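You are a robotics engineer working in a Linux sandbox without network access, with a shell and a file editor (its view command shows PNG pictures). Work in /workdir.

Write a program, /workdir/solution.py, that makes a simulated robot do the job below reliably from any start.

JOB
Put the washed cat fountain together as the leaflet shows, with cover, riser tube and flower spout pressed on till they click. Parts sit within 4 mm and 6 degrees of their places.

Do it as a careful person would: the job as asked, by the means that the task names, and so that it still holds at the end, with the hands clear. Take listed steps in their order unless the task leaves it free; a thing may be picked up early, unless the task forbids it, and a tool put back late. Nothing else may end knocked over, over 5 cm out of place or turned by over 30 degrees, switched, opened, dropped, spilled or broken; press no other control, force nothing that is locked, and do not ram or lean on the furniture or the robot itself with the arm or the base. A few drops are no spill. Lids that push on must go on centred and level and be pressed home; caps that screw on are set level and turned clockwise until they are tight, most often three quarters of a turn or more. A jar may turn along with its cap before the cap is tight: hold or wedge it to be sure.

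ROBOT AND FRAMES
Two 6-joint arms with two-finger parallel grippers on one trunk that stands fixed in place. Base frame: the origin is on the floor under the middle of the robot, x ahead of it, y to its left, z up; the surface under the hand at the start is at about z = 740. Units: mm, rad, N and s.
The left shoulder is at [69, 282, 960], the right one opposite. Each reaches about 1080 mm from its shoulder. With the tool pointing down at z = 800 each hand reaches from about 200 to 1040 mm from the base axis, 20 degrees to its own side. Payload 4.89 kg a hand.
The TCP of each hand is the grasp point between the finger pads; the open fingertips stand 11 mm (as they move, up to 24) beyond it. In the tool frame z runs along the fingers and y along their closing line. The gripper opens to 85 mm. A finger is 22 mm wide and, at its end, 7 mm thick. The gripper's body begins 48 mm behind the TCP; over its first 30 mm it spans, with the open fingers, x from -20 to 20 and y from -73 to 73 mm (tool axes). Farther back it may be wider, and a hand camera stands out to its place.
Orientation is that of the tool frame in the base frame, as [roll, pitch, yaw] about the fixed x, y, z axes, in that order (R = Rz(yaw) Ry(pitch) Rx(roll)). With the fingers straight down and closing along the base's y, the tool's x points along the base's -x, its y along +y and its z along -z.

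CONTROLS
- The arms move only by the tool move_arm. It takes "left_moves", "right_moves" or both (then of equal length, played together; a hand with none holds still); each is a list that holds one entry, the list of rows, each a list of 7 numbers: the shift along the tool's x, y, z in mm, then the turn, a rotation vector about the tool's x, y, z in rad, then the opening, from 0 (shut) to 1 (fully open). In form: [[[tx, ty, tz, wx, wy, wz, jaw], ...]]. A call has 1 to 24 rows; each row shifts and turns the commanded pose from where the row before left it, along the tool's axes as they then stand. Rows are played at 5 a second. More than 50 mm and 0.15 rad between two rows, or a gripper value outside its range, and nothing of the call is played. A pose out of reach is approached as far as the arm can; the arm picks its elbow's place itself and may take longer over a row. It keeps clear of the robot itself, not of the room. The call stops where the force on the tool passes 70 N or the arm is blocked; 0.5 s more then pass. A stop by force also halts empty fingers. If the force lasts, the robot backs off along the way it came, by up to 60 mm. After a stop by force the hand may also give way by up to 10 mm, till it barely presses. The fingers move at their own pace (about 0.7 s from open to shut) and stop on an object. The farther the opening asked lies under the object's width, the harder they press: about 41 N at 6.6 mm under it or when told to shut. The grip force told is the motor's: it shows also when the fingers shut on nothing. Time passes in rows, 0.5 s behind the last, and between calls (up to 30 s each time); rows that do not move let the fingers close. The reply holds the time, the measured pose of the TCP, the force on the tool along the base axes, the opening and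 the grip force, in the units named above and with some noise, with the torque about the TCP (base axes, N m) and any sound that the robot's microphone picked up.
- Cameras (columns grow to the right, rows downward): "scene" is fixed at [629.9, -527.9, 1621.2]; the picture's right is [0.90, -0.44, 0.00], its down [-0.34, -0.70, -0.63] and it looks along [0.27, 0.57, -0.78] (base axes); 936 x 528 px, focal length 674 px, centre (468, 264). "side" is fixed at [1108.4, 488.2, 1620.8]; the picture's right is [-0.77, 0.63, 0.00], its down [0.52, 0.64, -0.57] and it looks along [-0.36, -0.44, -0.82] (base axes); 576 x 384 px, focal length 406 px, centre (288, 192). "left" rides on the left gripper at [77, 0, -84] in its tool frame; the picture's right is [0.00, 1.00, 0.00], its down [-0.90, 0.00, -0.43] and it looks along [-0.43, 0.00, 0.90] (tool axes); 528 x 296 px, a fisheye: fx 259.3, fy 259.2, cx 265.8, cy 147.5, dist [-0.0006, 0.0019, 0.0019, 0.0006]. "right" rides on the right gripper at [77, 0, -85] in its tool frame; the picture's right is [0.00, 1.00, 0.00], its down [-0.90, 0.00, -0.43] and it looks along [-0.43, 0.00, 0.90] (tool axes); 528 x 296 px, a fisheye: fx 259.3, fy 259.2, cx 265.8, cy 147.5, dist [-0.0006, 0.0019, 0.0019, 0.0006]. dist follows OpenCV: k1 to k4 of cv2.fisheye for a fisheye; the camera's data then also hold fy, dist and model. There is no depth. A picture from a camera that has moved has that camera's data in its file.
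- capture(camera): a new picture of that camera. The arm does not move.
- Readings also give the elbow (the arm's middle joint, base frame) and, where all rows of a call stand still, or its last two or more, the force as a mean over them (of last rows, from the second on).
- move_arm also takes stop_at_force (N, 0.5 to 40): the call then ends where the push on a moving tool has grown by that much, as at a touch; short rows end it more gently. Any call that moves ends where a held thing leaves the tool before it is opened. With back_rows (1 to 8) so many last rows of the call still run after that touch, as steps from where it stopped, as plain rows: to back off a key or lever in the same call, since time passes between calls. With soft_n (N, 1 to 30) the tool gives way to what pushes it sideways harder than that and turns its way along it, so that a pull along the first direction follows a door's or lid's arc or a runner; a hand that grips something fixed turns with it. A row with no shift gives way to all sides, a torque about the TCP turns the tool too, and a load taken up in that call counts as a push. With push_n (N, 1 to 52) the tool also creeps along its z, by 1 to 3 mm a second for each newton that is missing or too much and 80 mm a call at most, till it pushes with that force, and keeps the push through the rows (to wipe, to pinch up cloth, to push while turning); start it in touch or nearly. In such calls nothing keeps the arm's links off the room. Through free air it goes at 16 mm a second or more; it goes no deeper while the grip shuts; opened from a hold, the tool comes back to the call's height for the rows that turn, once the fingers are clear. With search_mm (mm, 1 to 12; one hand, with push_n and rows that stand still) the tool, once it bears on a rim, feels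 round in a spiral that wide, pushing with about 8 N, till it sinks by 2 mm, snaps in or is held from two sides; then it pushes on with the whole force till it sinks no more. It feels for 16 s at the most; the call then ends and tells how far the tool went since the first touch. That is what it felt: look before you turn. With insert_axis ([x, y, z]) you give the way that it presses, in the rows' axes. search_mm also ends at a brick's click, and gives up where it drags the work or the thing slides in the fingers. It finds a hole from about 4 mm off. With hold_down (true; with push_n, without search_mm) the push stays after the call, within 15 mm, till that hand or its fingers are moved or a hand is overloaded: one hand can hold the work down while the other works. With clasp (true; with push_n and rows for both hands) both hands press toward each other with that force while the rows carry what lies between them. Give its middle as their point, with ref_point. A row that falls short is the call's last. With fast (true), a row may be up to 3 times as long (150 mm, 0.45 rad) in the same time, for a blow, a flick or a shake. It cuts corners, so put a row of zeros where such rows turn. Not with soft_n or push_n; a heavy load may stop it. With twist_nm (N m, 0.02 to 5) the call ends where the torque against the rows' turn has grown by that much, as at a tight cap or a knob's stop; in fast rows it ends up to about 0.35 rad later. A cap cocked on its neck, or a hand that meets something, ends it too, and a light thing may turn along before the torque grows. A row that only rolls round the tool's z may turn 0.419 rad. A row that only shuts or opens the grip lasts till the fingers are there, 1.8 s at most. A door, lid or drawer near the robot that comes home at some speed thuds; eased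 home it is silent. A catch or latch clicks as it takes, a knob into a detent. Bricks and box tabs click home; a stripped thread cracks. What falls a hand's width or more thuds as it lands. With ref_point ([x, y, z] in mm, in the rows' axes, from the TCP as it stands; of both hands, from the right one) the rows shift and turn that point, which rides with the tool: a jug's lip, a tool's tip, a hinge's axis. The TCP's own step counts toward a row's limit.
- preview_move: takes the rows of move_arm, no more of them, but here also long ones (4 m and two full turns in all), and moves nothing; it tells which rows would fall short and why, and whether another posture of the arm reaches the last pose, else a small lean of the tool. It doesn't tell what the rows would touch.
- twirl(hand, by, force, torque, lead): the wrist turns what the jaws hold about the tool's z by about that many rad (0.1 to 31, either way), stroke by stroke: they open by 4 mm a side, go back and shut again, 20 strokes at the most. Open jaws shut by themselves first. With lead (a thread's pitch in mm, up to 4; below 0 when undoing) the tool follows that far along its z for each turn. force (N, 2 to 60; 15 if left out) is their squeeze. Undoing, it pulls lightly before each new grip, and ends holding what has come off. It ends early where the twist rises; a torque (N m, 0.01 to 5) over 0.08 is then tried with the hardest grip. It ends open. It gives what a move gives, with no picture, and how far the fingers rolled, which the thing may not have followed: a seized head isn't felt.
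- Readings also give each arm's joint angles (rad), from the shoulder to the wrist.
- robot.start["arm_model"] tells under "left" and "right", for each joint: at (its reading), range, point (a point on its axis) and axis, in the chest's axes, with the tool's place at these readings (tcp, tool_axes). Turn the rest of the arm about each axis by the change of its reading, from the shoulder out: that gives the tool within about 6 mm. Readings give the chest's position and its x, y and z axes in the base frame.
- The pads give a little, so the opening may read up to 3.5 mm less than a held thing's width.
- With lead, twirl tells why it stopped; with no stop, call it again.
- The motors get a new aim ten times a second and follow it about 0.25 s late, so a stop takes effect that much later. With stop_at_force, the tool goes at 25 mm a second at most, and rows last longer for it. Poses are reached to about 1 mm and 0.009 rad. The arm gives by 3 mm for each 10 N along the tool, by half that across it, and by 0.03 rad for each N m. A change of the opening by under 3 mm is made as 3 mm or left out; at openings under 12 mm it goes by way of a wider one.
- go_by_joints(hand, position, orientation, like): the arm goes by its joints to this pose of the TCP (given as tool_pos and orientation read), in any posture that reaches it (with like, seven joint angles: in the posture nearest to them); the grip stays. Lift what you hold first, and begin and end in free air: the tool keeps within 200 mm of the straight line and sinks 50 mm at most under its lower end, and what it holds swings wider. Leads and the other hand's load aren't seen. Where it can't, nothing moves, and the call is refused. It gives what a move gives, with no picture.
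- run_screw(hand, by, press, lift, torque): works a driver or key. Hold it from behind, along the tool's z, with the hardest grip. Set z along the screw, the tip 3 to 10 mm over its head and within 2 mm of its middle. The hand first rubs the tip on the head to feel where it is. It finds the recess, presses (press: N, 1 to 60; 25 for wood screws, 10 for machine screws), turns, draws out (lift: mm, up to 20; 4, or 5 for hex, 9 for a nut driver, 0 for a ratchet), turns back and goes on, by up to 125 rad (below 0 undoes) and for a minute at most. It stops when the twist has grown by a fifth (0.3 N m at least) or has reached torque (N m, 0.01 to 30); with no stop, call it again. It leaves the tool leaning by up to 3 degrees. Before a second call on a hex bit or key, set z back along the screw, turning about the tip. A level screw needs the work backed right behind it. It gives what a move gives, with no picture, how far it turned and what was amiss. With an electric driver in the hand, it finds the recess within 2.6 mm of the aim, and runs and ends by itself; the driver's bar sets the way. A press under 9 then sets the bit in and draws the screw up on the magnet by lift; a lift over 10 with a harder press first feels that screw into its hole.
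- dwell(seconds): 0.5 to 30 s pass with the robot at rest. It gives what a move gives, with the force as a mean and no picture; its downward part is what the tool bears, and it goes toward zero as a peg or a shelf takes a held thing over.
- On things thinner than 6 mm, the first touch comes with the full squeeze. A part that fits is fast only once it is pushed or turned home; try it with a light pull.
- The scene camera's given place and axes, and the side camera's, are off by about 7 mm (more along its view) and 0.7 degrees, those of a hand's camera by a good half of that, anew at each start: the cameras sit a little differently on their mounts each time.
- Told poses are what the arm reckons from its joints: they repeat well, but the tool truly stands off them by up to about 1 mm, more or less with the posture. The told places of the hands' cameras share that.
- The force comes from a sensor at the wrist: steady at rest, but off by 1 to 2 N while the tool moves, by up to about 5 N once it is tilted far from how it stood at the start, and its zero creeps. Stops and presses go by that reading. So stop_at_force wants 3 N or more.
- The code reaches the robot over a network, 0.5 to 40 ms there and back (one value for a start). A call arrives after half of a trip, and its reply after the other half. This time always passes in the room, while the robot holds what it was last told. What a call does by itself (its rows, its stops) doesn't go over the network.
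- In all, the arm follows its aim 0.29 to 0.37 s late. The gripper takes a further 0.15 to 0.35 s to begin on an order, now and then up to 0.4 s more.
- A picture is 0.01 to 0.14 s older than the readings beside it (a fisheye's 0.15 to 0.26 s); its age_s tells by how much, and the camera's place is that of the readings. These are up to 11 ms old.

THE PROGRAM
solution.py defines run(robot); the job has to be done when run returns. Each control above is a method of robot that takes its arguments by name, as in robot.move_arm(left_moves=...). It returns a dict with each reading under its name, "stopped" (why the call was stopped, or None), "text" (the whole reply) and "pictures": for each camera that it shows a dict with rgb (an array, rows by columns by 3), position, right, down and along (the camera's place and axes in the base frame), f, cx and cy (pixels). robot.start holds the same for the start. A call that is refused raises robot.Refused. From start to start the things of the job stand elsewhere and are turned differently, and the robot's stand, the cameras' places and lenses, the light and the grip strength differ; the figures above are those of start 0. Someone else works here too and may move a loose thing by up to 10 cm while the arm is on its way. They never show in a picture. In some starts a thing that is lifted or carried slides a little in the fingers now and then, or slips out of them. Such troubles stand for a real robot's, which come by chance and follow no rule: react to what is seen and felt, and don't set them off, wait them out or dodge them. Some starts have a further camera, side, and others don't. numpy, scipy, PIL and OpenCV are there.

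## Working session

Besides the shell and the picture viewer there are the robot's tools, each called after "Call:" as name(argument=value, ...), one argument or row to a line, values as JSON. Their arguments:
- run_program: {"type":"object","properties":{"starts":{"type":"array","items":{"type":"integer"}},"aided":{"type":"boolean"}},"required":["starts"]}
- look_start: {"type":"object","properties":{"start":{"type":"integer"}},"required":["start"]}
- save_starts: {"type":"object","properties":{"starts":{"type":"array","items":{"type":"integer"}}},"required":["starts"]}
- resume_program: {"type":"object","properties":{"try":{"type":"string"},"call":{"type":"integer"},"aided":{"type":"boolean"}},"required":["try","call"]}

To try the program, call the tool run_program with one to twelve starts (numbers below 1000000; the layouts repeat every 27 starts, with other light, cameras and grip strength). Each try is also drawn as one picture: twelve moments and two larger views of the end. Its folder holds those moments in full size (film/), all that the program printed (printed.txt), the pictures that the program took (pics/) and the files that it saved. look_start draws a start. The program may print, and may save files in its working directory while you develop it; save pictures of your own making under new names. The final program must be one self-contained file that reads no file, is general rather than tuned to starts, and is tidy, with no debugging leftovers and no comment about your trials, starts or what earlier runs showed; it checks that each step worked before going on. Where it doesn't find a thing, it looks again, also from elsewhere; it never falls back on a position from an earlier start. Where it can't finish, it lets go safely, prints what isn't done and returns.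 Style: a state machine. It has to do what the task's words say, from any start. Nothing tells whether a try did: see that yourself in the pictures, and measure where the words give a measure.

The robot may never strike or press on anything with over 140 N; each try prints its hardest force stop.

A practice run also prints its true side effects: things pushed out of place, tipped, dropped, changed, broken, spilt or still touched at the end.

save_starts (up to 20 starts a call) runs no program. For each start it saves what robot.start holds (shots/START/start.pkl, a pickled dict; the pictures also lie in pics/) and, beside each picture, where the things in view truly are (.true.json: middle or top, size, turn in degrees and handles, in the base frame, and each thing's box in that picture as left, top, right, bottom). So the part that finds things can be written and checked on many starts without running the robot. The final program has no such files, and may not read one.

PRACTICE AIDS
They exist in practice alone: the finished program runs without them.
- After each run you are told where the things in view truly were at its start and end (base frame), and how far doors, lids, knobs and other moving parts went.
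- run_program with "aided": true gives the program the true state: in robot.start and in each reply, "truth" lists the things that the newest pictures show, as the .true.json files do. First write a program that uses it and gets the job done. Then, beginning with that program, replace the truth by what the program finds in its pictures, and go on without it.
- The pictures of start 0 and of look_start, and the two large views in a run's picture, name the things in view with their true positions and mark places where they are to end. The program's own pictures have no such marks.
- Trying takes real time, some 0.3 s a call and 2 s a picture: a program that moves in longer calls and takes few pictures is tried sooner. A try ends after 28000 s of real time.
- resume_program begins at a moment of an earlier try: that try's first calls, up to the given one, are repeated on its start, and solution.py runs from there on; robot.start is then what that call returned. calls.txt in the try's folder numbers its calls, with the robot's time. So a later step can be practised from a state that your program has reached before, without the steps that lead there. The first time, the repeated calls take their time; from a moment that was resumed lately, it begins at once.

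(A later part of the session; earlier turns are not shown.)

```bash
cd /workdir && ls dev runs | head -80 && wc -l dev/p*.py dev/hooks.py
```

```text
dev:
base0.py
build.sh
crop.py
hooks.py
lib.py
mont.py
p0_head.py
p1_geometry.py
p2_shapes.py
p3_vision.py
p3_vision_b.py
p4_arm.py
p5_world.py
p6_hand.py
p7_plan.py
p8_job.py
t_9.py
t_ch.py
t_dims.py
t_find.py
t_geo.py
t_geo2.py
t_hand.py
t_kin.py
t_lf.py
t_lf2.py
t_panel.py
t_plan.py
t_ring.py
t_sv.py

runs:
003_start22
004_start0
005_start0
006_start0
007_start1
008_start1
009_start0
009_start1
009_start10
009_start11
009_start2
009_start3
009_start4
009_start5
009_start6
009_start7
009_start8
009_start9
010_start12
010_start13
010_start14
010_start15
010_start16
010_start17
010_start18
010_start19
010_start20
010_start21
010_start22
010_start23
011_start24
011_start25
011_start26
012_start3
013_start3
    1 dev/p0_head.py
  211 dev/p1_geometry.py
   82 dev/p2_shapes.py
  226 dev/p3_vision.py
   77 dev/p3_vision_b.py
   85 dev/p4_arm.py
  190 dev/p5_world.py
  159 dev/p6_hand.py
  191 dev/p7_plan.py
  345 dev/p8_job.py
   64 dev/hooks.py
 1631 total
```

```bash
cd /workdir && cat dev/p0_head.py dev/p1_geometry.py dev/p2_shapes.py
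```

```text
"""Put the cat fountain together as its leaflet shows."""
import copy
import math
from dataclasses import dataclass
from functools import cached_property

import cv2
import numpy as np
from scipy.spatial.transform import Rotation

X, Y, Z = np.eye(3)
TABLE_Z = 740.0
TABLE_AREA = ((330, -700), (1400, 700))
AT_REST = (3, 3, 0.4, 0.5, 0.5, 8)      # how far a thing on a known floor may be off its guessed pose


# --------------------------------------------------------------------------
# Frames (lengths in mm, angles in degrees unless named otherwise)
# --------------------------------------------------------------------------

def turn(axis, degrees):
    """Rotation matrix about a unit axis; an array of angles gives a stack of them."""
    return Rotation.from_rotvec(np.multiply.outer(np.radians(degrees), axis)).as_matrix()


def wrap(degrees, period=360.0):
    return (degrees + period / 2) % period - period / 2


def unit(v):
    return v / np.maximum(np.linalg.norm(v, axis=-1, keepdims=True), 1e-9)


def bearing(v):
    return np.degrees(np.arctan2(v[..., 1], v[..., 0]))


def attitude(yaw, pitch):
    """Tool axes with a level closing line. Pitch 0 points straight down; a positive
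    pitch swings the fingers toward the yaw direction, away from the hand's camera."""
    return turn(Z, yaw) @ turn(Y, -np.asarray(pitch, float)) @ np.diag([-1.0, 1.0, -1.0])


class Pose:
    """A rigid placement."""

    def __init__(self, p=(0, 0, 0), R=np.eye(3)):
        self.p, self.R = np.array(p, float), np.array(R, float)

    def __matmul__(self, other):
        return Pose(self.apply(other.p), self.R @ other.R)

    def inverse(self):
        return Pose(-self.p @ self.R, self.R.T)

    def apply(self, points):
        return np.asarray(points) @ self.R.T + self.p

    def local(self, points):
        return (np.asarray(points) - self.p) @ self.R

    def shifted(self, by):
        return Pose(self.p + by, self.R)

    @property
    def axis(self):
        return self.R[:, 2]

    @property
    def tilt(self):
        return math.degrees(math.acos(np.clip(self.R[2, 2], -1, 1)))

    @property
    def yaw(self):
        return float(bearing(self.R[:, 0]))


# --------------------------------------------------------------------------
# Shapes: used to find things in pictures and to keep the arms clear of them
# --------------------------------------------------------------------------

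class Section:
    """Flat polygons with their signed distance held in a raster."""

    def __init__(self, polygons, cell=0.25, margin=80.0):
        self.polygons = [np.array(p, float) for p in polygons]
        corners = np.vstack(self.polygons)
        self.cell, self.low, self.high = cell, corners.min(0) - margin, corners.max(0) + margin
        inside = np.zeros(((self.high - self.low) / cell + 2).astype(int)[::-1], np.uint8)
        for polygon in self.polygons:
            cv2.fillPoly(inside, [np.rint((polygon - self.low) / cell).astype(np.int32)], 1)
        self.raster = cell * (cv2.distanceTransform(1 - inside, cv2.DIST_L2, 5)
                              - cv2.distanceTransform(inside, cv2.DIST_L2, 5) + inside)

    def distance(self, u, v):
        cu, cv = np.clip(u, self.low[0], self.high[0]), np.clip(v, self.low[1], self.high[1])
        d = self.raster[((cv - self.low[1]) / self.cell + 0.5).astype(int),
                        ((cu - self.low[0]) / self.cell + 0.5).astype(int)]
        return np.where(d > 0, np.sqrt(d * d + (u - cu) ** 2 + (v - cv) ** 2), d)


def along_line(a, b, spacing):
    """Evenly spaced points inside a segment, each with the segment's direction."""
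    a, b = np.asarray(a, float), np.asarray(b, float)
    n = max(1, round(np.linalg.norm(b - a) / spacing))
    return a + np.outer((np.arange(n) + 0.5) / n, b - a), np.tile(unit(b - a), (n, 1))


class Lathe:
    """A solid turned about z from a closed (radius, height) profile."""

    def __init__(self, colour, profile):
        self.colour, self.profile = colour, np.array(profile, float)
        self.section = Section([self.profile, self.profile * (-1, 1)])
        r, z = self.profile.T
        self.hull = np.vstack([np.c_[r * math.cos(a), r * math.sin(a), z]
                               for a in np.radians(range(0, 360, 15))])

    def distance(self, points):
        return self.section.distance(np.hypot(points[..., 0], points[..., 1]), points[..., 2])

    def edges(self, eye, spacing):
        """Rims, and the flanks' contour lines as seen from the eye."""
        for (r, z), (r2, z2) in zip(self.profile, np.roll(self.profile, -1, 0)):
            if r > 0:
                a = np.linspace(0, 2 * math.pi, max(12, round(2 * math.pi * r / spacing)), endpoint=False)
                yield (np.c_[r * np.cos(a), r * np.sin(a), np.full_like(a, z)],
                       np.c_[-np.sin(a), np.cos(a), 0 * a])
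            if r > 0 and z2 - z > 2:
                cosine = (r + (eye[2] - z) * (r2 - r) / (z2 - z)) / max(math.hypot(*eye[:2]), 1e-6)
                for side in (-1, 1) if abs(cosine) < 1 else ():
                    a = math.atan2(eye[1], eye[0]) + side * math.acos(cosine)
                    out = np.array([math.cos(a), math.sin(a), 0])
                    yield along_line(r * out + z * Z, r2 * out + z2 * Z, spacing)


class Prism:
    """Flat polygons drawn out along z."""

    def __init__(self, colour, polygons, bottom, top, cell=0.25):
        self.colour, self.bottom, self.top = colour, bottom, top
        self.section = Section(polygons, cell)
        flat = np.vstack(self.section.polygons)
        self.hull = np.vstack([np.c_[flat, np.full(len(flat), z)] for z in (bottom, top)])

    def distance(self, points):
        d = self.section.distance(points[..., 0], points[..., 1])
        h = np.maximum(self.bottom - points[..., 2], points[..., 2] - self.top)
        return np.where((d > 0) & (h > 0), np.hypot(d, h), np.maximum(d, h))

    def edges(self, eye, spacing):
        """Both outlines, and the upright edges that are sharp or form a contour."""
        for polygon in self.section.polygons:
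            sides = np.roll(polygon, -1, 0) - polygon
            ends = np.cumsum(np.linalg.norm(sides, axis=1))
            at = np.arange(spacing / 2, ends[-1], spacing)
            k, ways = np.searchsorted(ends, at), unit(sides)
            flat = polygon[k] + sides[k] - (ends[k] - at)[:, None] * ways[k]
            for z in (self.bottom, self.top):
                yield np.c_[flat, np.full(len(k), z)], np.c_[ways[k], np.zeros(len(k))]
            facing = np.sum((eye[:2] - polygon) * ways[:, ::-1] * (1, -1), 1) > 0
            sharp = np.sum(ways * np.roll(ways, 1, 0), 1) < 0.6
            for corner in polygon[sharp | (facing != np.roll(facing, 1))]:
                yield along_line((*corner, self.bottom), (*corner, self.top), spacing)


class Shape:
    """A thing made of solids, with its origin under its middle and z up."""

    def __init__(self, *solids):
        self.solids = solids
        self.hull = np.vstack([s.hull for s in solids])
        self.middle = (self.hull.min(0) + self.hull.max(0)) / 2
        self.radius = np.linalg.norm(self.hull - self.middle, axis=1).max()
        self.height = self.hull[:, 2].max()

    def distance(self, points):
        return np.min([s.distance(points) for s in self.solids], 0)

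    def first_hit(self, eye, through, step=0.8):
        """For rays from the eye: how far past each point the shape is first met, and which solid."""
        way = unit(through - eye)
        nearest = np.sum((self.middle - through) * way, 1)
        travel = nearest - self.radius
        solid = np.full(len(through), -1)
        live = np.arange(len(through))
        while len(live):
            d = np.array([s.distance(through[live] + travel[live, None] * way[live]) for s in self.solids])
            hit = d.min(0) < -0.1
            solid[live[hit]] = d.argmin(0)[hit]
            travel[live[~hit]] += np.maximum(d.min(0)[~hit], step)
            live = live[~hit & (travel[live] < nearest[live] + self.radius)]
        return np.where(solid >= 0, travel, np.inf), solid


def resting(shape, R, xy, floor):
    """The pose of a shape, turned by R, that touches a floor with its middle over xy."""
    middle = R @ shape.middle
    return Pose((xy[0] - middle[0], xy[1] - middle[1], floor - (shape.hull @ R[2]).min()), R)


def rectangle(length, width, corner=0.0, centre=(0, 0)):
    """An anticlockwise rectangle with rounded corners."""
    angles = np.radians(np.linspace(0, 90, 6) if corner else [45])
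    return np.array([(centre[0] + sx * (length / 2 - corner) + corner * math.cos(a + k * math.pi / 2),
                      centre[1] + sy * (width / 2 - corner) + corner * math.sin(a + k * math.pi / 2))
                     for k, (sx, sy) in enumerate(((1, 1), (-1, 1), (-1, -1), (1, -1))) for a in angles])


def repeated(points, times):
    """Flat points repeated evenly round the origin."""
    return np.vstack([np.array(points) @ turn(Z, 360 * k / times)[:2, :2].T for k in range(times)])


def petal(centre, radius, spread):
    a = np.radians(np.linspace(-spread, spread, 14, endpoint=False))
    return np.c_[centre + radius * np.cos(a), radius * np.sin(a)]


# --------------------------------------------------------------------------
# The things of the job
# --------------------------------------------------------------------------

@dataclass(frozen=True, eq=False)
class Part:
    """A part of the fountain: how it looks, how it is held and where it goes."""
    name: str
    shape: Shape
    patches: tuple          # (colour, size, height) of the patches by which it stands out from above
    likely: float           # the share of its outline that has to show to take it as found
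    period: float = 0.0     # the turn after which it looks the same; 0 if it is round
    rests: tuple = ()       # (tilt, spin) of the ways it can lie other than upright
    grips: tuple = ()       # (height, width, yaw of the hand) of the places to hold it
    base: "Part" = None     # the part it goes on
    height: float = 0.0     # of its foot over that part's foot
    keyed: bool = False     # it has to be turned like its base
    drop: float = 0.0       # it slides the last so many mm home by its own weight
    clicks: bool = False


BASIN = Part("basin", Shape(
    Lathe("blue", [(0, 0), (79, 0), (85.8, 57.3), (82.4, 58), (74.5, 6), (0, 6)]),
    Prism("blue", [rectangle(2.8, 20, centre=(x, 0)) for x in (-24.8, 24.8)]
          + [rectangle(28, 2.8, centre=(0, y)) for y in (-20.8, 20.8)], 6, 12.8)),
    patches=(("blue", 170, 40),), likely=0.5, period=180)

PUMP = Part("pump", Shape(
    Prism("dark", [rectangle(43.8, 35.8, 4)], 0, 26),
    Lathe("dark", [(7.8, 26), (11, 26), (11, 29), (7.8, 29)]),
    Lathe("black", [(0, 26), (7.8, 26), (7.8, 28.9), (0, 28.9)])),
    patches=(("black", 44, 20),), likely=0.5, period=180, grips=((18, 35.8, 0), (18, 43.8, 90)),
    base=BASIN, height=6.0, keyed=True)

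IMPELLER = Part("impeller", Shape(
    Lathe("dark", [(0, 0.5), (6.8, 0.5), (6.8, 20.3), (0, 20.3)]),
    Prism("orange", [repeated([(10.4, -1.5), (10.4, 1.5), (3.2, 1.5), (1.5, 3.2)], 4)], 21.5, 29)),
    patches=(("orange", 20, 22),), likely=0.4, period=90, rests=((86, 45),), grips=((25, 17, 45),),
    base=PUMP, height=8.0, drop=9.0)

COVER = Part("cover", Shape(
    Lathe("green", [(11.5, 0.3), (15.8, 0.3), (15.8, 14.2), (14.6, 15.4), (4.7, 15.4), (4.7, 25), (0, 25),
                    (0, 12), (11.5, 12)])),
    patches=(("green", 32, 14),), likely=0.5, grips=((9, 31.6, 0),), base=PUMP, height=26.0, clicks=True)

TUBE = Part("riser tube", Shape(
    Lathe("white", [(5.3, 0.3), (8, 0.3), (8, 50.6), (4.75, 50.8), (4.75, 58.5), (0, 58.5), (0, 11), (5.3, 11)])),
    patches=(("white", 28, 12), ("white", 16, 52)), likely=0.56, rests=((90, 0),), grips=((28, 16, 0), (39, 16, 0)),
    base=COVER, height=15.5, clicks=True)

DISH = Part("dish", Shape(
    Lathe("white", [(8.7, 0), (77, 0), (79, 8), (85.5, 8), (85.4, 10.6), (75.3, 10.6), (73.5, 3), (15, 3),
                    (15, 35), (8.7, 35)])),
    patches=(("white", 170, 8),), likely=0.55, grips=((24, 30, 0),), base=TUBE, height=2.5)

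RING = Part("filter ring", Shape(
    Lathe("dark", [(16.2, 0.6), (28.6, 0.9), (28.6, 15.2), (16.3, 16)])),
    patches=(("black", 56, 10),), likely=0.46, grips=((9.5, 57.2, 0),), base=DISH, height=3.0)

FLOWER = Part("flower spout", Shape(
    Lathe("pink", [(5.3, 0), (12, 0), (12, 11.4), (0, 11.4), (0, 10), (5.3, 10)]),
    Prism("pink", [repeated(petal(16.5, 9.5, 90), 6)], 11.4, 15.4),
    Lathe("yellow", [(0, 15.4), (9.4, 15.4), (9.4, 23.6), (7.5, 26.4), (0, 26.4)])),
    patches=(("pink", 50, 14),), likely=0.48, period=60, grips=((13.4, 47.6, 0),), base=DISH, height=48.5, clicks=True)

LEAFLET_ORDER = (PUMP, IMPELLER, COVER, TUBE, DISH, RING, FLOWER)
PLAINEST_FIRST = (BASIN, DISH, FLOWER, COVER, IMPELLER, PUMP, RING, TUBE)

BOARD = Shape(Prism("grey", [rectangle(690, 330)], 0, 9.6, cell=1.0))
BOARD_RIM = Shape(Prism("grey", [rectangle(706, 346)], -10, 9.6, cell=1.0))
PEG = Shape(Lathe("orange", [(0, 0), (6, 0), (6, 10), (0, 10)]))
PEG_ON_BOARD = Pose((-250, -20, 9.6))
LEAFLET = Shape(Prism("white", [rectangle(420, 306)], 0, 1, cell=1.0))
LEAFLET_ROOM = Shape(Prism("white", [rectangle(490, 326)], -20, 6, cell=1.0))
LEAFLET_LEAN = 60.0
```

```bash
cd /workdir && cat dev/p3_vision.py dev/p3_vision_b.py dev/p4_arm.py
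```

```text
# --------------------------------------------------------------------------
# Pictures
# --------------------------------------------------------------------------

def sample(image, pixels):
    """Bilinear look-up at (..., 2) pixel positions."""
    flat = pixels.reshape(-1, 2).astype(np.float32)
    grid = np.resize(flat, (len(flat) // 1024 + 1, 1024, 2))
    values = cv2.remap(image, grid, None, cv2.INTER_LINEAR, borderMode=cv2.BORDER_REPLICATE)
    return values.reshape(-1, *image.shape[2:])[:len(flat)].reshape(pixels.shape[:-1] + image.shape[2:])


class Mount:
    """How a camera truly sits, as a shift and a turn (rad) from its told place."""

    def __init__(self):
        self.error = np.zeros(6)

    def pose(self):
        return Pose(self.error[:3], Rotation.from_rotvec(self.error[3:]).as_matrix())


class View:
    """One picture with its camera."""

    def __init__(self, picture, mount, blockers=np.zeros((0, 4)), load=None):
        self.rgb = np.asarray(picture["rgb"], np.float32)
        self.soft = cv2.GaussianBlur(self.rgb, (0, 0), 0.7)
        self.told = Pose(picture["position"], Rotation.from_matrix(
            np.array([picture[k] for k in ("right", "down", "along")]).T).as_matrix())
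        self.mount, self.blockers, self.load = mount, blockers, load
        self.focal = np.array([picture["f"], picture.get("fy", picture["f"])])
        self.centre = np.array([picture["cx"], picture["cy"]]) - 0.5
        self.fisheye = picture.get("dist") if picture.get("model") == "fisheye" else None
        self.tones = {}

    @property
    def pose(self):
        return self.told @ self.mount.pose()

    def image_of(self, c):
        """Pixels of points given in the camera's own axes."""
        if self.fisheye is None:
            return c[..., :2] / np.maximum(c[..., 2:], 1.0) * self.focal + self.centre
        r = np.maximum(np.hypot(c[..., 0], c[..., 1]), 1e-9)
        a = np.arctan2(r, c[..., 2])
        a = a * np.polyval([*self.fisheye[::-1], 1.0], a * a)
        return c[..., :2] * (a / r)[..., None] * self.focal + self.centre

    def project(self, points):
        return self.image_of(self.pose.local(points))

    def shows(self, pixels, border=3):
        height, width = self.rgb.shape[:2]
        inside = np.all((pixels > border) & (pixels < (width - 1 - border, height - 1 - border)), -1)
        if self.fisheye is not None:
            inside &= np.linalg.norm(pixels - self.centre, axis=-1) < 0.5 * width
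        return inside

    def hidden(self, points, things=()):
        """Which points lie behind the robot's own body or behind one of the placed shapes."""
        eye = self.pose.p
        covered = np.zeros(len(points), bool)
        if len(self.blockers):
            way, length = unit(points - eye), np.linalg.norm(points - eye, axis=1)
            centres, radii = self.blockers[:, :3] - eye, self.blockers[:, 3] + 1.0
            along = way @ centres.T
            covered = np.any((np.sum(centres ** 2, 1) - along ** 2 < radii ** 2)
                             & (along > 0) & (along < length[:, None]), 1)
        for shape, pose in [*things, self.load] if self.load else things:
            covered |= shape.first_hit(pose.local(eye), pose.local(points))[0] < -2.0
        return covered

    @cached_property
    def unblocked(self):
        """A picture that fades from 1 to 0 toward its border and toward the robot's own hand."""
        rows, columns = np.indices(self.rgb.shape[:2])
        mask = self.shows(np.dstack([columns, rows])).astype(np.uint8)
        for c, radius in zip(self.told.local(self.blockers[:, :3]), self.blockers[:, 3] + 4.0):
            if c[2] > radius:
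                cv2.circle(mask, self.image_of(c).astype(int), int(self.focal[0] * radius / np.linalg.norm(c)), 0, -1)
        return np.minimum(cv2.distanceTransform(mask, cv2.DIST_L2, 3) / 25, 1) ** 2

    def tone(self, colour):
        """A picture that is high where a thing of that colour is, and varies little with the light."""
        if colour not in self.tones:
            r, g, b = cv2.split(np.log(self.soft + 12.0))
            self.tones[colour] = {
                "blue": lambda: b - r, "green": lambda: g - (r + b) / 2, "yellow": lambda: g - b,
                "pink": lambda: 1.5 * ((r + b) / 2 - g), "orange": lambda: r - g,
                "white": lambda: 2 * np.min([r, g, b], 0) - np.max([r, g, b], 0),
                "grey": lambda: np.min([r, g, b], 0) - np.max([r, g, b], 0),
                "lit": lambda: np.max([r, g, b], 0), "black": lambda: -np.max([r, g, b], 0),
            }[colour]()
        return self.tones[colour]


class Outline:
    """Points on those edges of a placed shape that a view should show."""

    def __init__(self, shape, pose, view, things=(), pixels_apart=3.0):
        eye = pose.local(view.pose.p)
        pixel = np.linalg.norm(eye - shape.middle) / view.focal[0]
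        spacing = max(pixels_apart * pixel, shape.radius / 25)
        points, ways = map(np.vstack, zip(*(e for s in shape.solids for e in s.edges(eye, spacing))))
        across = np.cross(ways, unit(points - eye))
        aside = max(0.8, 0.8 * pixel) * unit(across)
        rays = np.vstack([points, points - aside, points + aside])
        travel, solid = shape.first_hit(eye, rays)
        colours = np.array([s.colour for s in shape.solids] + ["nothing"])[solid]
        dark = np.flatnonzero(colours == "dark")
        if len(dark):
            hits, up = rays[dark] + (travel[dark, None] - 0.6) * unit(rays[dark] - eye), 0.5 * pose.R[2]
            colours[dark] = np.where(shape.distance(hits + up) - shape.distance(hits - up) > 0.55, "lit", "black")
        (own, before, beyond), (_, inner, outer) = travel.reshape(3, -1), colours.reshape(3, -1)
        flip = beyond < before
        inner, outer = np.where(flip, outer, inner), np.where(flip, inner, outer)
        ways[flip] *= -1
        placed = pose.apply(points)
        keep = (own > -2.0) & (inner != "nothing") & (np.linalg.norm(across, axis=1) > 0.3)
        self.total = max(1, int(keep.sum()))
        keep &= view.shows(view.project(placed))
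        keep[keep] = ~view.hidden(placed[keep], things)
        self.view, self.points, self.ways = view, points[keep], ways[keep]
        self.colour, self.contrasts = inner[keep], (inner != outer)[keep]
        self.either_way = ((inner == "lit") & (outer != "black"))[keep]

    def in_picture(self, pose):
        """The points' pixels and outward normals."""
        pixels = self.view.project(pose.apply(self.points))
        way = unit(self.view.project(pose.apply(self.points + 0.1 * self.ways)) - pixels)
        return pixels, way[:, ::-1] * (1, -1)

    def tone_drop(self, pixels, normals):
        """How much each point's own colour falls off outward, at (points, k, 2) pixels."""
        drop = np.zeros(pixels.shape[:-1])
        for colour in set(self.colour):
            rows = self.colour == colour
            tone, out = self.view.tone(colour), 1.5 * normals[rows, None]
            drop[rows] = sample(tone, pixels[rows] - out) - sample(tone, pixels[rows] + out)
        return drop

    def rate(self, slope, pixels, normals):
        """How well (0 to 1) edges of a given slope at (points, k, 2) pixels suit the points."""
        gate = np.clip(self.tone_drop(pixels, normals) / 0.15, 0, 1)
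        gate[self.either_way] = 0.7
        return np.clip((slope - 0.02) / 0.08, 0, 1) * np.where(self.contrasts[:, None], gate, 0.5)

    def strength(self, pixels, normals):
        """How well the picture's slopes at (points, k, 2) pixels suit the points."""
        inner, outer = (sample(self.view.soft, pixels + side * normals[:, None]) for side in (-1, 1))
        slope = np.linalg.norm(outer - inner, axis=2) / ((inner + outer).mean(2) + 50.0)
        return self.rate(slope, pixels, normals)

    def seek(self, pose, reach):
        """Edges in the picture along each normal: pixels, normals, offsets and strengths (0 to 1)."""
        pixels, normals = self.in_picture(pose)
        steps = np.arange(-reach - 1.5, reach + 1.6, 0.5)
        probes = pixels[:, None] + steps[:, None] * normals[:, None]
        colours = sum(sample(self.view.rgb, probes + k * normals[:, None, ::-1] * (1, -1)) for k in (-1, 0, 1)) / 3
        slope = np.linalg.norm(colours[:, 4:] + colours[:, 3:-1] - colours[:, 1:-3] - colours[:, :-4], axis=2)
        slope /= 3.5 * (colours.mean((1, 2))[:, None] + 25.0)
        low, mid, high = slope[:, :-2], slope[:, 1:-1], slope[:, 2:]
        peak = (mid >= low) & (mid > high)
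        offsets = steps[3:-3] + 0.25 * (high - low) / np.where(peak, 2 * mid - low - high, np.inf)
        return pixels, normals, offsets, peak * self.rate(mid, probes[:, 3:-3], normals)


@dataclass
class Match:
    """A shape fitted to pictures: its pose, the share of its outline found and the share in view."""
    pose: Pose
    score: float
    seen: float


def fit(shape, guess, views, spread, axes=np.eye(3), things=(), mount=None, reaches=(5, 3, 2)):
    """Move a shape till its edges lie on those in the views.

    spread: how far the guess may be off along and about the axes (mm and degrees).
    mount: a camera mount to be found along with the pose.
    """
    sigma = np.r_[spread[:3], np.radians(spread[3:]), [4.0] * 3, [0.008] * 3]
    state = np.r_[np.zeros(6), mount.error if mount else np.zeros(6)]
    free = 12 if mount else 6
    pivot = guess.apply(shape.middle)

    def placed():
        R = Rotation.from_rotvec(axes @ state[3:6]).as_matrix()
        return Pose(pivot + axes @ state[:3] + R @ (guess.p - pivot), R @ guess.R)

    for reach in reaches:
        outlines = [Outline(shape, placed(), view, things) for view in views]
        found = [(o, *o.seek(placed(), reach)) for o in outlines if len(o.points) > 5]
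        for width in np.linspace(0.6 * reach, 0.3 * reach, 4):
            pose = placed()
            normal, rhs = np.diag(sigma ** -2.0), -state / sigma ** 2
            for outline, pixels, normals, offsets, strength in found:
                camera, points = outline.view.pose, pose.apply(outline.points)
                c = camera.local(points)
                now = outline.view.image_of(c)
                misses = offsets - np.sum((now - pixels) * normals, 1)[:, None]
                weights = strength * np.exp(-0.5 * (misses / width) ** 2)
                total = weights.sum(1)
                miss = np.sum(weights * misses, 1) / (total + 1e-9)
                slope = np.stack([np.sum((outline.view.image_of(c + 0.1 * e) - now) * normals, 1) / 0.1
                                  for e in (X, Y, Z)], 1)
                world = slope @ camera.R.T
                J = np.c_[world @ axes, np.cross(points - pose.apply(shape.middle), world) @ axes,
                          -slope, -np.cross(c, slope)]
                weight = np.minimum(total, 1.0)
                normal += J.T @ (J * weight[:, None])
                rhs += J.T @ (weight * miss)
            state[:free] += np.linalg.solve(normal[:free, :free], rhs[:free])
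            if mount:
                mount.error = state[6:].copy()

    pose, scores = placed(), []
    for outline, *_ in found:
        _, _, offsets, strength = outline.seek(pose, 2)
        hits = np.max(strength * np.clip(2.0 - np.abs(offsets) / 0.8, 0, 1), 1)[outline.contrasts]
        scores.append(hits.sum() / max(len(hits), 8))
    seen = np.mean([len(o.points) / o.total for o in outlines])
    return Match(pose, float(np.mean(scores)) if scores else 0.0, float(seen))


def search(shape, guesses, views, shifts, things=()):
    """Try each guessed pose at each shift; gives (score, pose) per guess, best first."""
    results = []
    for guess in guesses:
        scores, weights = np.zeros(len(shifts)), 1e-6
        for view in views:
            outline = Outline(shape, guess, view, things)
            if outline.contrasts.sum() < 6:
                continue
            pixels = view.project(guess.apply(outline.points)[:, None] + shifts)
            weight = len(pixels) / outline.total
            scores += weight * np.mean(outline.strength(pixels, outline.in_picture(guess)[1]) * view.shows(pixels), 0)
            weights += weight
        results.append((scores.max() / weights, guess.shifted(shifts[scores.argmax()])))
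    return sorted(results, key=lambda result: -result[0])


def square_of_shifts(reach, step, first=X, second=Y):
    steps = np.arange(-round(reach / step), round(reach / step) + 1) * step
    return (steps[:, None, None] * first + steps[:, None] * second).reshape(-1, 3)


class Chart:
    """The table top as seen from above, merged from several views."""

    def __init__(self, views, low, high, cell):
        self.views, self.cell = views, cell
        self.xy = np.stack(np.meshgrid(*(np.arange(a, b, cell) for a, b in zip(low, high)), indexing="ij"), -1)

    def tone(self, colour, z):
        """A colour's tone over the level z; near views count most."""
        points = np.dstack([self.xy, np.full(self.xy.shape[:2], z)])
        total, weights = 0.0, 1e-9
        for view in self.views:
            c = view.pose.local(points)
            pixels = view.image_of(c)
            weight = sample(view.unblocked, pixels) * view.shows(pixels) * (300.0 ** 2 / np.sum(c * c, -1)) ** 3
            total, weights = total + weight * sample(view.tone(colour), pixels), weights + weight
        seen = weights > 1e-4
        tone = total / weights
        return np.where(seen, tone, np.median(tone[seen]) if seen.any() else 0.0).astype(np.float32)

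    def footprint(self, points):
        """The cells under and right beside the hull of some points."""
        cells = np.rint((points[:, 1::-1] - self.xy[0, 0, ::-1]) / self.cell).astype(np.int32)
        mask = cv2.fillConvexPoly(np.zeros(self.xy.shape[:2], np.uint8), cv2.convexHull(cells), 1)
        return cv2.dilate(mask, np.ones((3, 3), np.uint8)) > 0

    def spots(self, colour, z, size, count, taken):
        """The places where a patch of about that size stands out most in a colour."""
        span = int(1.4 * size / self.cell) | 1
        tone = self.tone(colour, z)
        tone = cv2.morphologyEx(np.maximum(tone, np.percentile(tone[~taken], 70)), cv2.MORPH_TOPHAT,
                                cv2.getStructuringElement(cv2.MORPH_ELLIPSE, (span, span)))
        tone[taken] = 0
        tone = cv2.GaussianBlur(tone, (0, 0), 0.25 * size / self.cell)
        for _ in range(count):
            best = np.unravel_index(tone.argmax(), tone.shape)
            yield self.xy[best]
            tone[np.linalg.norm(self.xy - self.xy[best], axis=-1) < 0.6 * size] = -1

    def panel(self, shape, floor):
        """The pose at which a large flat rectangle on the floor shows best."""
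        corner = shape.hull.max(0)
        tone = self.tone(shape.solids[0].colour, floor + corner[2])
        offsets = square_of_shifts(1.2 * shape.radius, self.cell)
        best = (-np.inf, None)
        for yaw in range(0, 180, 2):
            outside = np.max(np.abs(offsets @ turn(Z, yaw))[:, :2] - corner[:2], 1)
            kernel = (-np.sign(outside) * (np.abs(outside) < 40)).reshape(math.isqrt(len(offsets)), -1)
            response = cv2.filter2D(tone - tone.mean(), -1, kernel, borderType=cv2.BORDER_REPLICATE)
            if response.max() > best[0]:
                xy = self.xy[np.unravel_index(response.argmax(), response.shape)]
                best = (response.max(), Pose((*xy, floor), turn(Z, yaw)))
        return best[1]


# --------------------------------------------------------------------------
# Arms
# --------------------------------------------------------------------------

def tip_reach(width):
    """How far the fingertips stand beyond the TCP at an opening."""
    return 24.0 - 13.0 * (np.clip(width, 0, 85) / 85.0) ** 2.2


class Linkage:
    """Closed-form elbow-up kinematics of one arm, sized from the robot's own arm model."""

    def __init__(self, model, chest):
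        point, axis = np.array(model["point"]), np.array(model["axis"])
        across = axis[1]

        def in_plane(v):
            return np.linalg.norm(v - (v @ across) * across)

        self.shoulder = point[0] + chest
        self.upper, self.fore = in_plane(point[3] - point[1]), in_plane(point[4] - point[3])
        self.upper_offset, self.wrist_offset = (point[[1, 5]] - point[0]) @ across
        self.wrist = (point[6] - point[5]) @ axis[5] * np.sign(axis[5] @ (point[6] - point[5]))
        self.tool = (np.array(model["tcp"]) - point[5]) @ np.array(model["tool_axes"])[2]
        self.roll_limit = math.degrees(min(np.abs(model["range"][6])))

    def solve(self, p, R):
        """For stacked tool poses: the slack in reach, the wrist's roll and points along the links."""
        z = R[:, :, 2]
        centre = p - self.tool * z
        out = centre - self.shoulder
        heading = np.radians(bearing(out)) - np.arcsin(np.clip(self.wrist_offset / np.hypot(*out[:, :2].T), -1, 1))
        ahead = np.c_[np.cos(heading), np.sin(heading), 0 * heading]
        across = np.cross(Z, ahead)
        link = unit(np.cross(z, across))
        wrist = centre - self.wrist * link
        forward, up = np.sum((wrist - self.shoulder) * ahead, 1), wrist[:, 2] - self.shoulder[2]
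        span = np.hypot(forward, up)
        rise = np.arctan2(up, forward) + np.arccos(np.clip(
            (span ** 2 + self.upper ** 2 - self.fore ** 2) / (2 * span * self.upper), -1, 1))
        elbow = self.shoulder + self.upper * (np.cos(rise)[:, None] * ahead + np.sin(rise)[:, None] * Z)
        roll = np.degrees(np.arctan2(np.sum(link * R[:, :, 1], 1), -np.sum(link * R[:, :, 0], 1)))
        upper_side = self.upper_offset * across
        chain = np.stack([self.shoulder + upper_side, elbow + upper_side, elbow,
                          wrist - self.wrist_offset * across, wrist, centre], 1)
        return self.upper + self.fore - span, roll, chain

    def body(self, p, R):
        """Spheres (x, y, z, radius) over the links, for stacked tool poses."""
        shoulder, elbow_side, elbow, forearm_end, wrist, centre = self.solve(p, R)[2].transpose(1, 0, 2)
        links = ((shoulder, elbow_side, 10, 56), (elbow_side + 0.15 * (elbow_side - elbow), elbow, 4, 64),
                 (elbow, forearm_end, 10, 46), (forearm_end, wrist, 4, 48),
                 (wrist + 0.25 * (wrist - centre), centre, 3, 48),
                 (centre - 25 * R[:, :, 2], p - 150 * R[:, :, 2], 4, 44))
        return np.concatenate([np.dstack([np.linspace(a, b, n, axis=1), np.full((len(p), n), r)])
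                               for a, b, n, r in links], 1)


def finger_spheres(width):
    """Spheres (x, y, z, radius) over both fingers, in the tool's axes."""
    tip, half = tip_reach(width), width / 2
    one = [(x, half + 3.5, tip - 2.8 - back, 3.5) for x in np.linspace(-8, 8, 5) for back in np.arange(0, 34, 4.5)]
    one += [(x, half + 8, tip - back, 6) for x in (-4, 4) for back in (12, 20, 28)]
    knuckle = np.array([half + 12, tip - 44])
    outer = np.array([half + 21, tip - 57])
    for a, b, r in ((knuckle, (13, -78), 10), (outer, (44 + 0.3 * half, -82), 11)):
        one += [(x, *q, r) for q in np.linspace(a, b, 4) for x in (-9, 9)]
    return np.vstack([one, np.array(one) * (1, -1, 1, 1)])


PALM_SPHERES = np.array(
    [(0, y, -88, 32) for y in (-14, 14)] + [(0, 0, z, 41) for z in (-110, -135)]
    + [(-42, y, z, 19) for y in (-10, 10) for z in (-108, -130)])
BODY_SPHERES = np.vstack([PALM_SPHERES, (83, 0, -97, 24), (64, 0, -116, 11), (48, 0, -128, 11)])
CAMERA_AT = np.array([77.0, 0.0, -84.0])
CAMERA_AIM = unit(np.array([-0.36, 0.0, 0.93]))
FULL_OPENING = 85.0


def carried(spheres, p, R):
    """Spheres given in the tool's axes, placed at stacked tool poses."""
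    centres = p[:, None] + spheres[:, :3] @ R.transpose(0, 2, 1)
    return np.dstack([centres, np.broadcast_to(spheres[:, 3], centres.shape[:2])])
```

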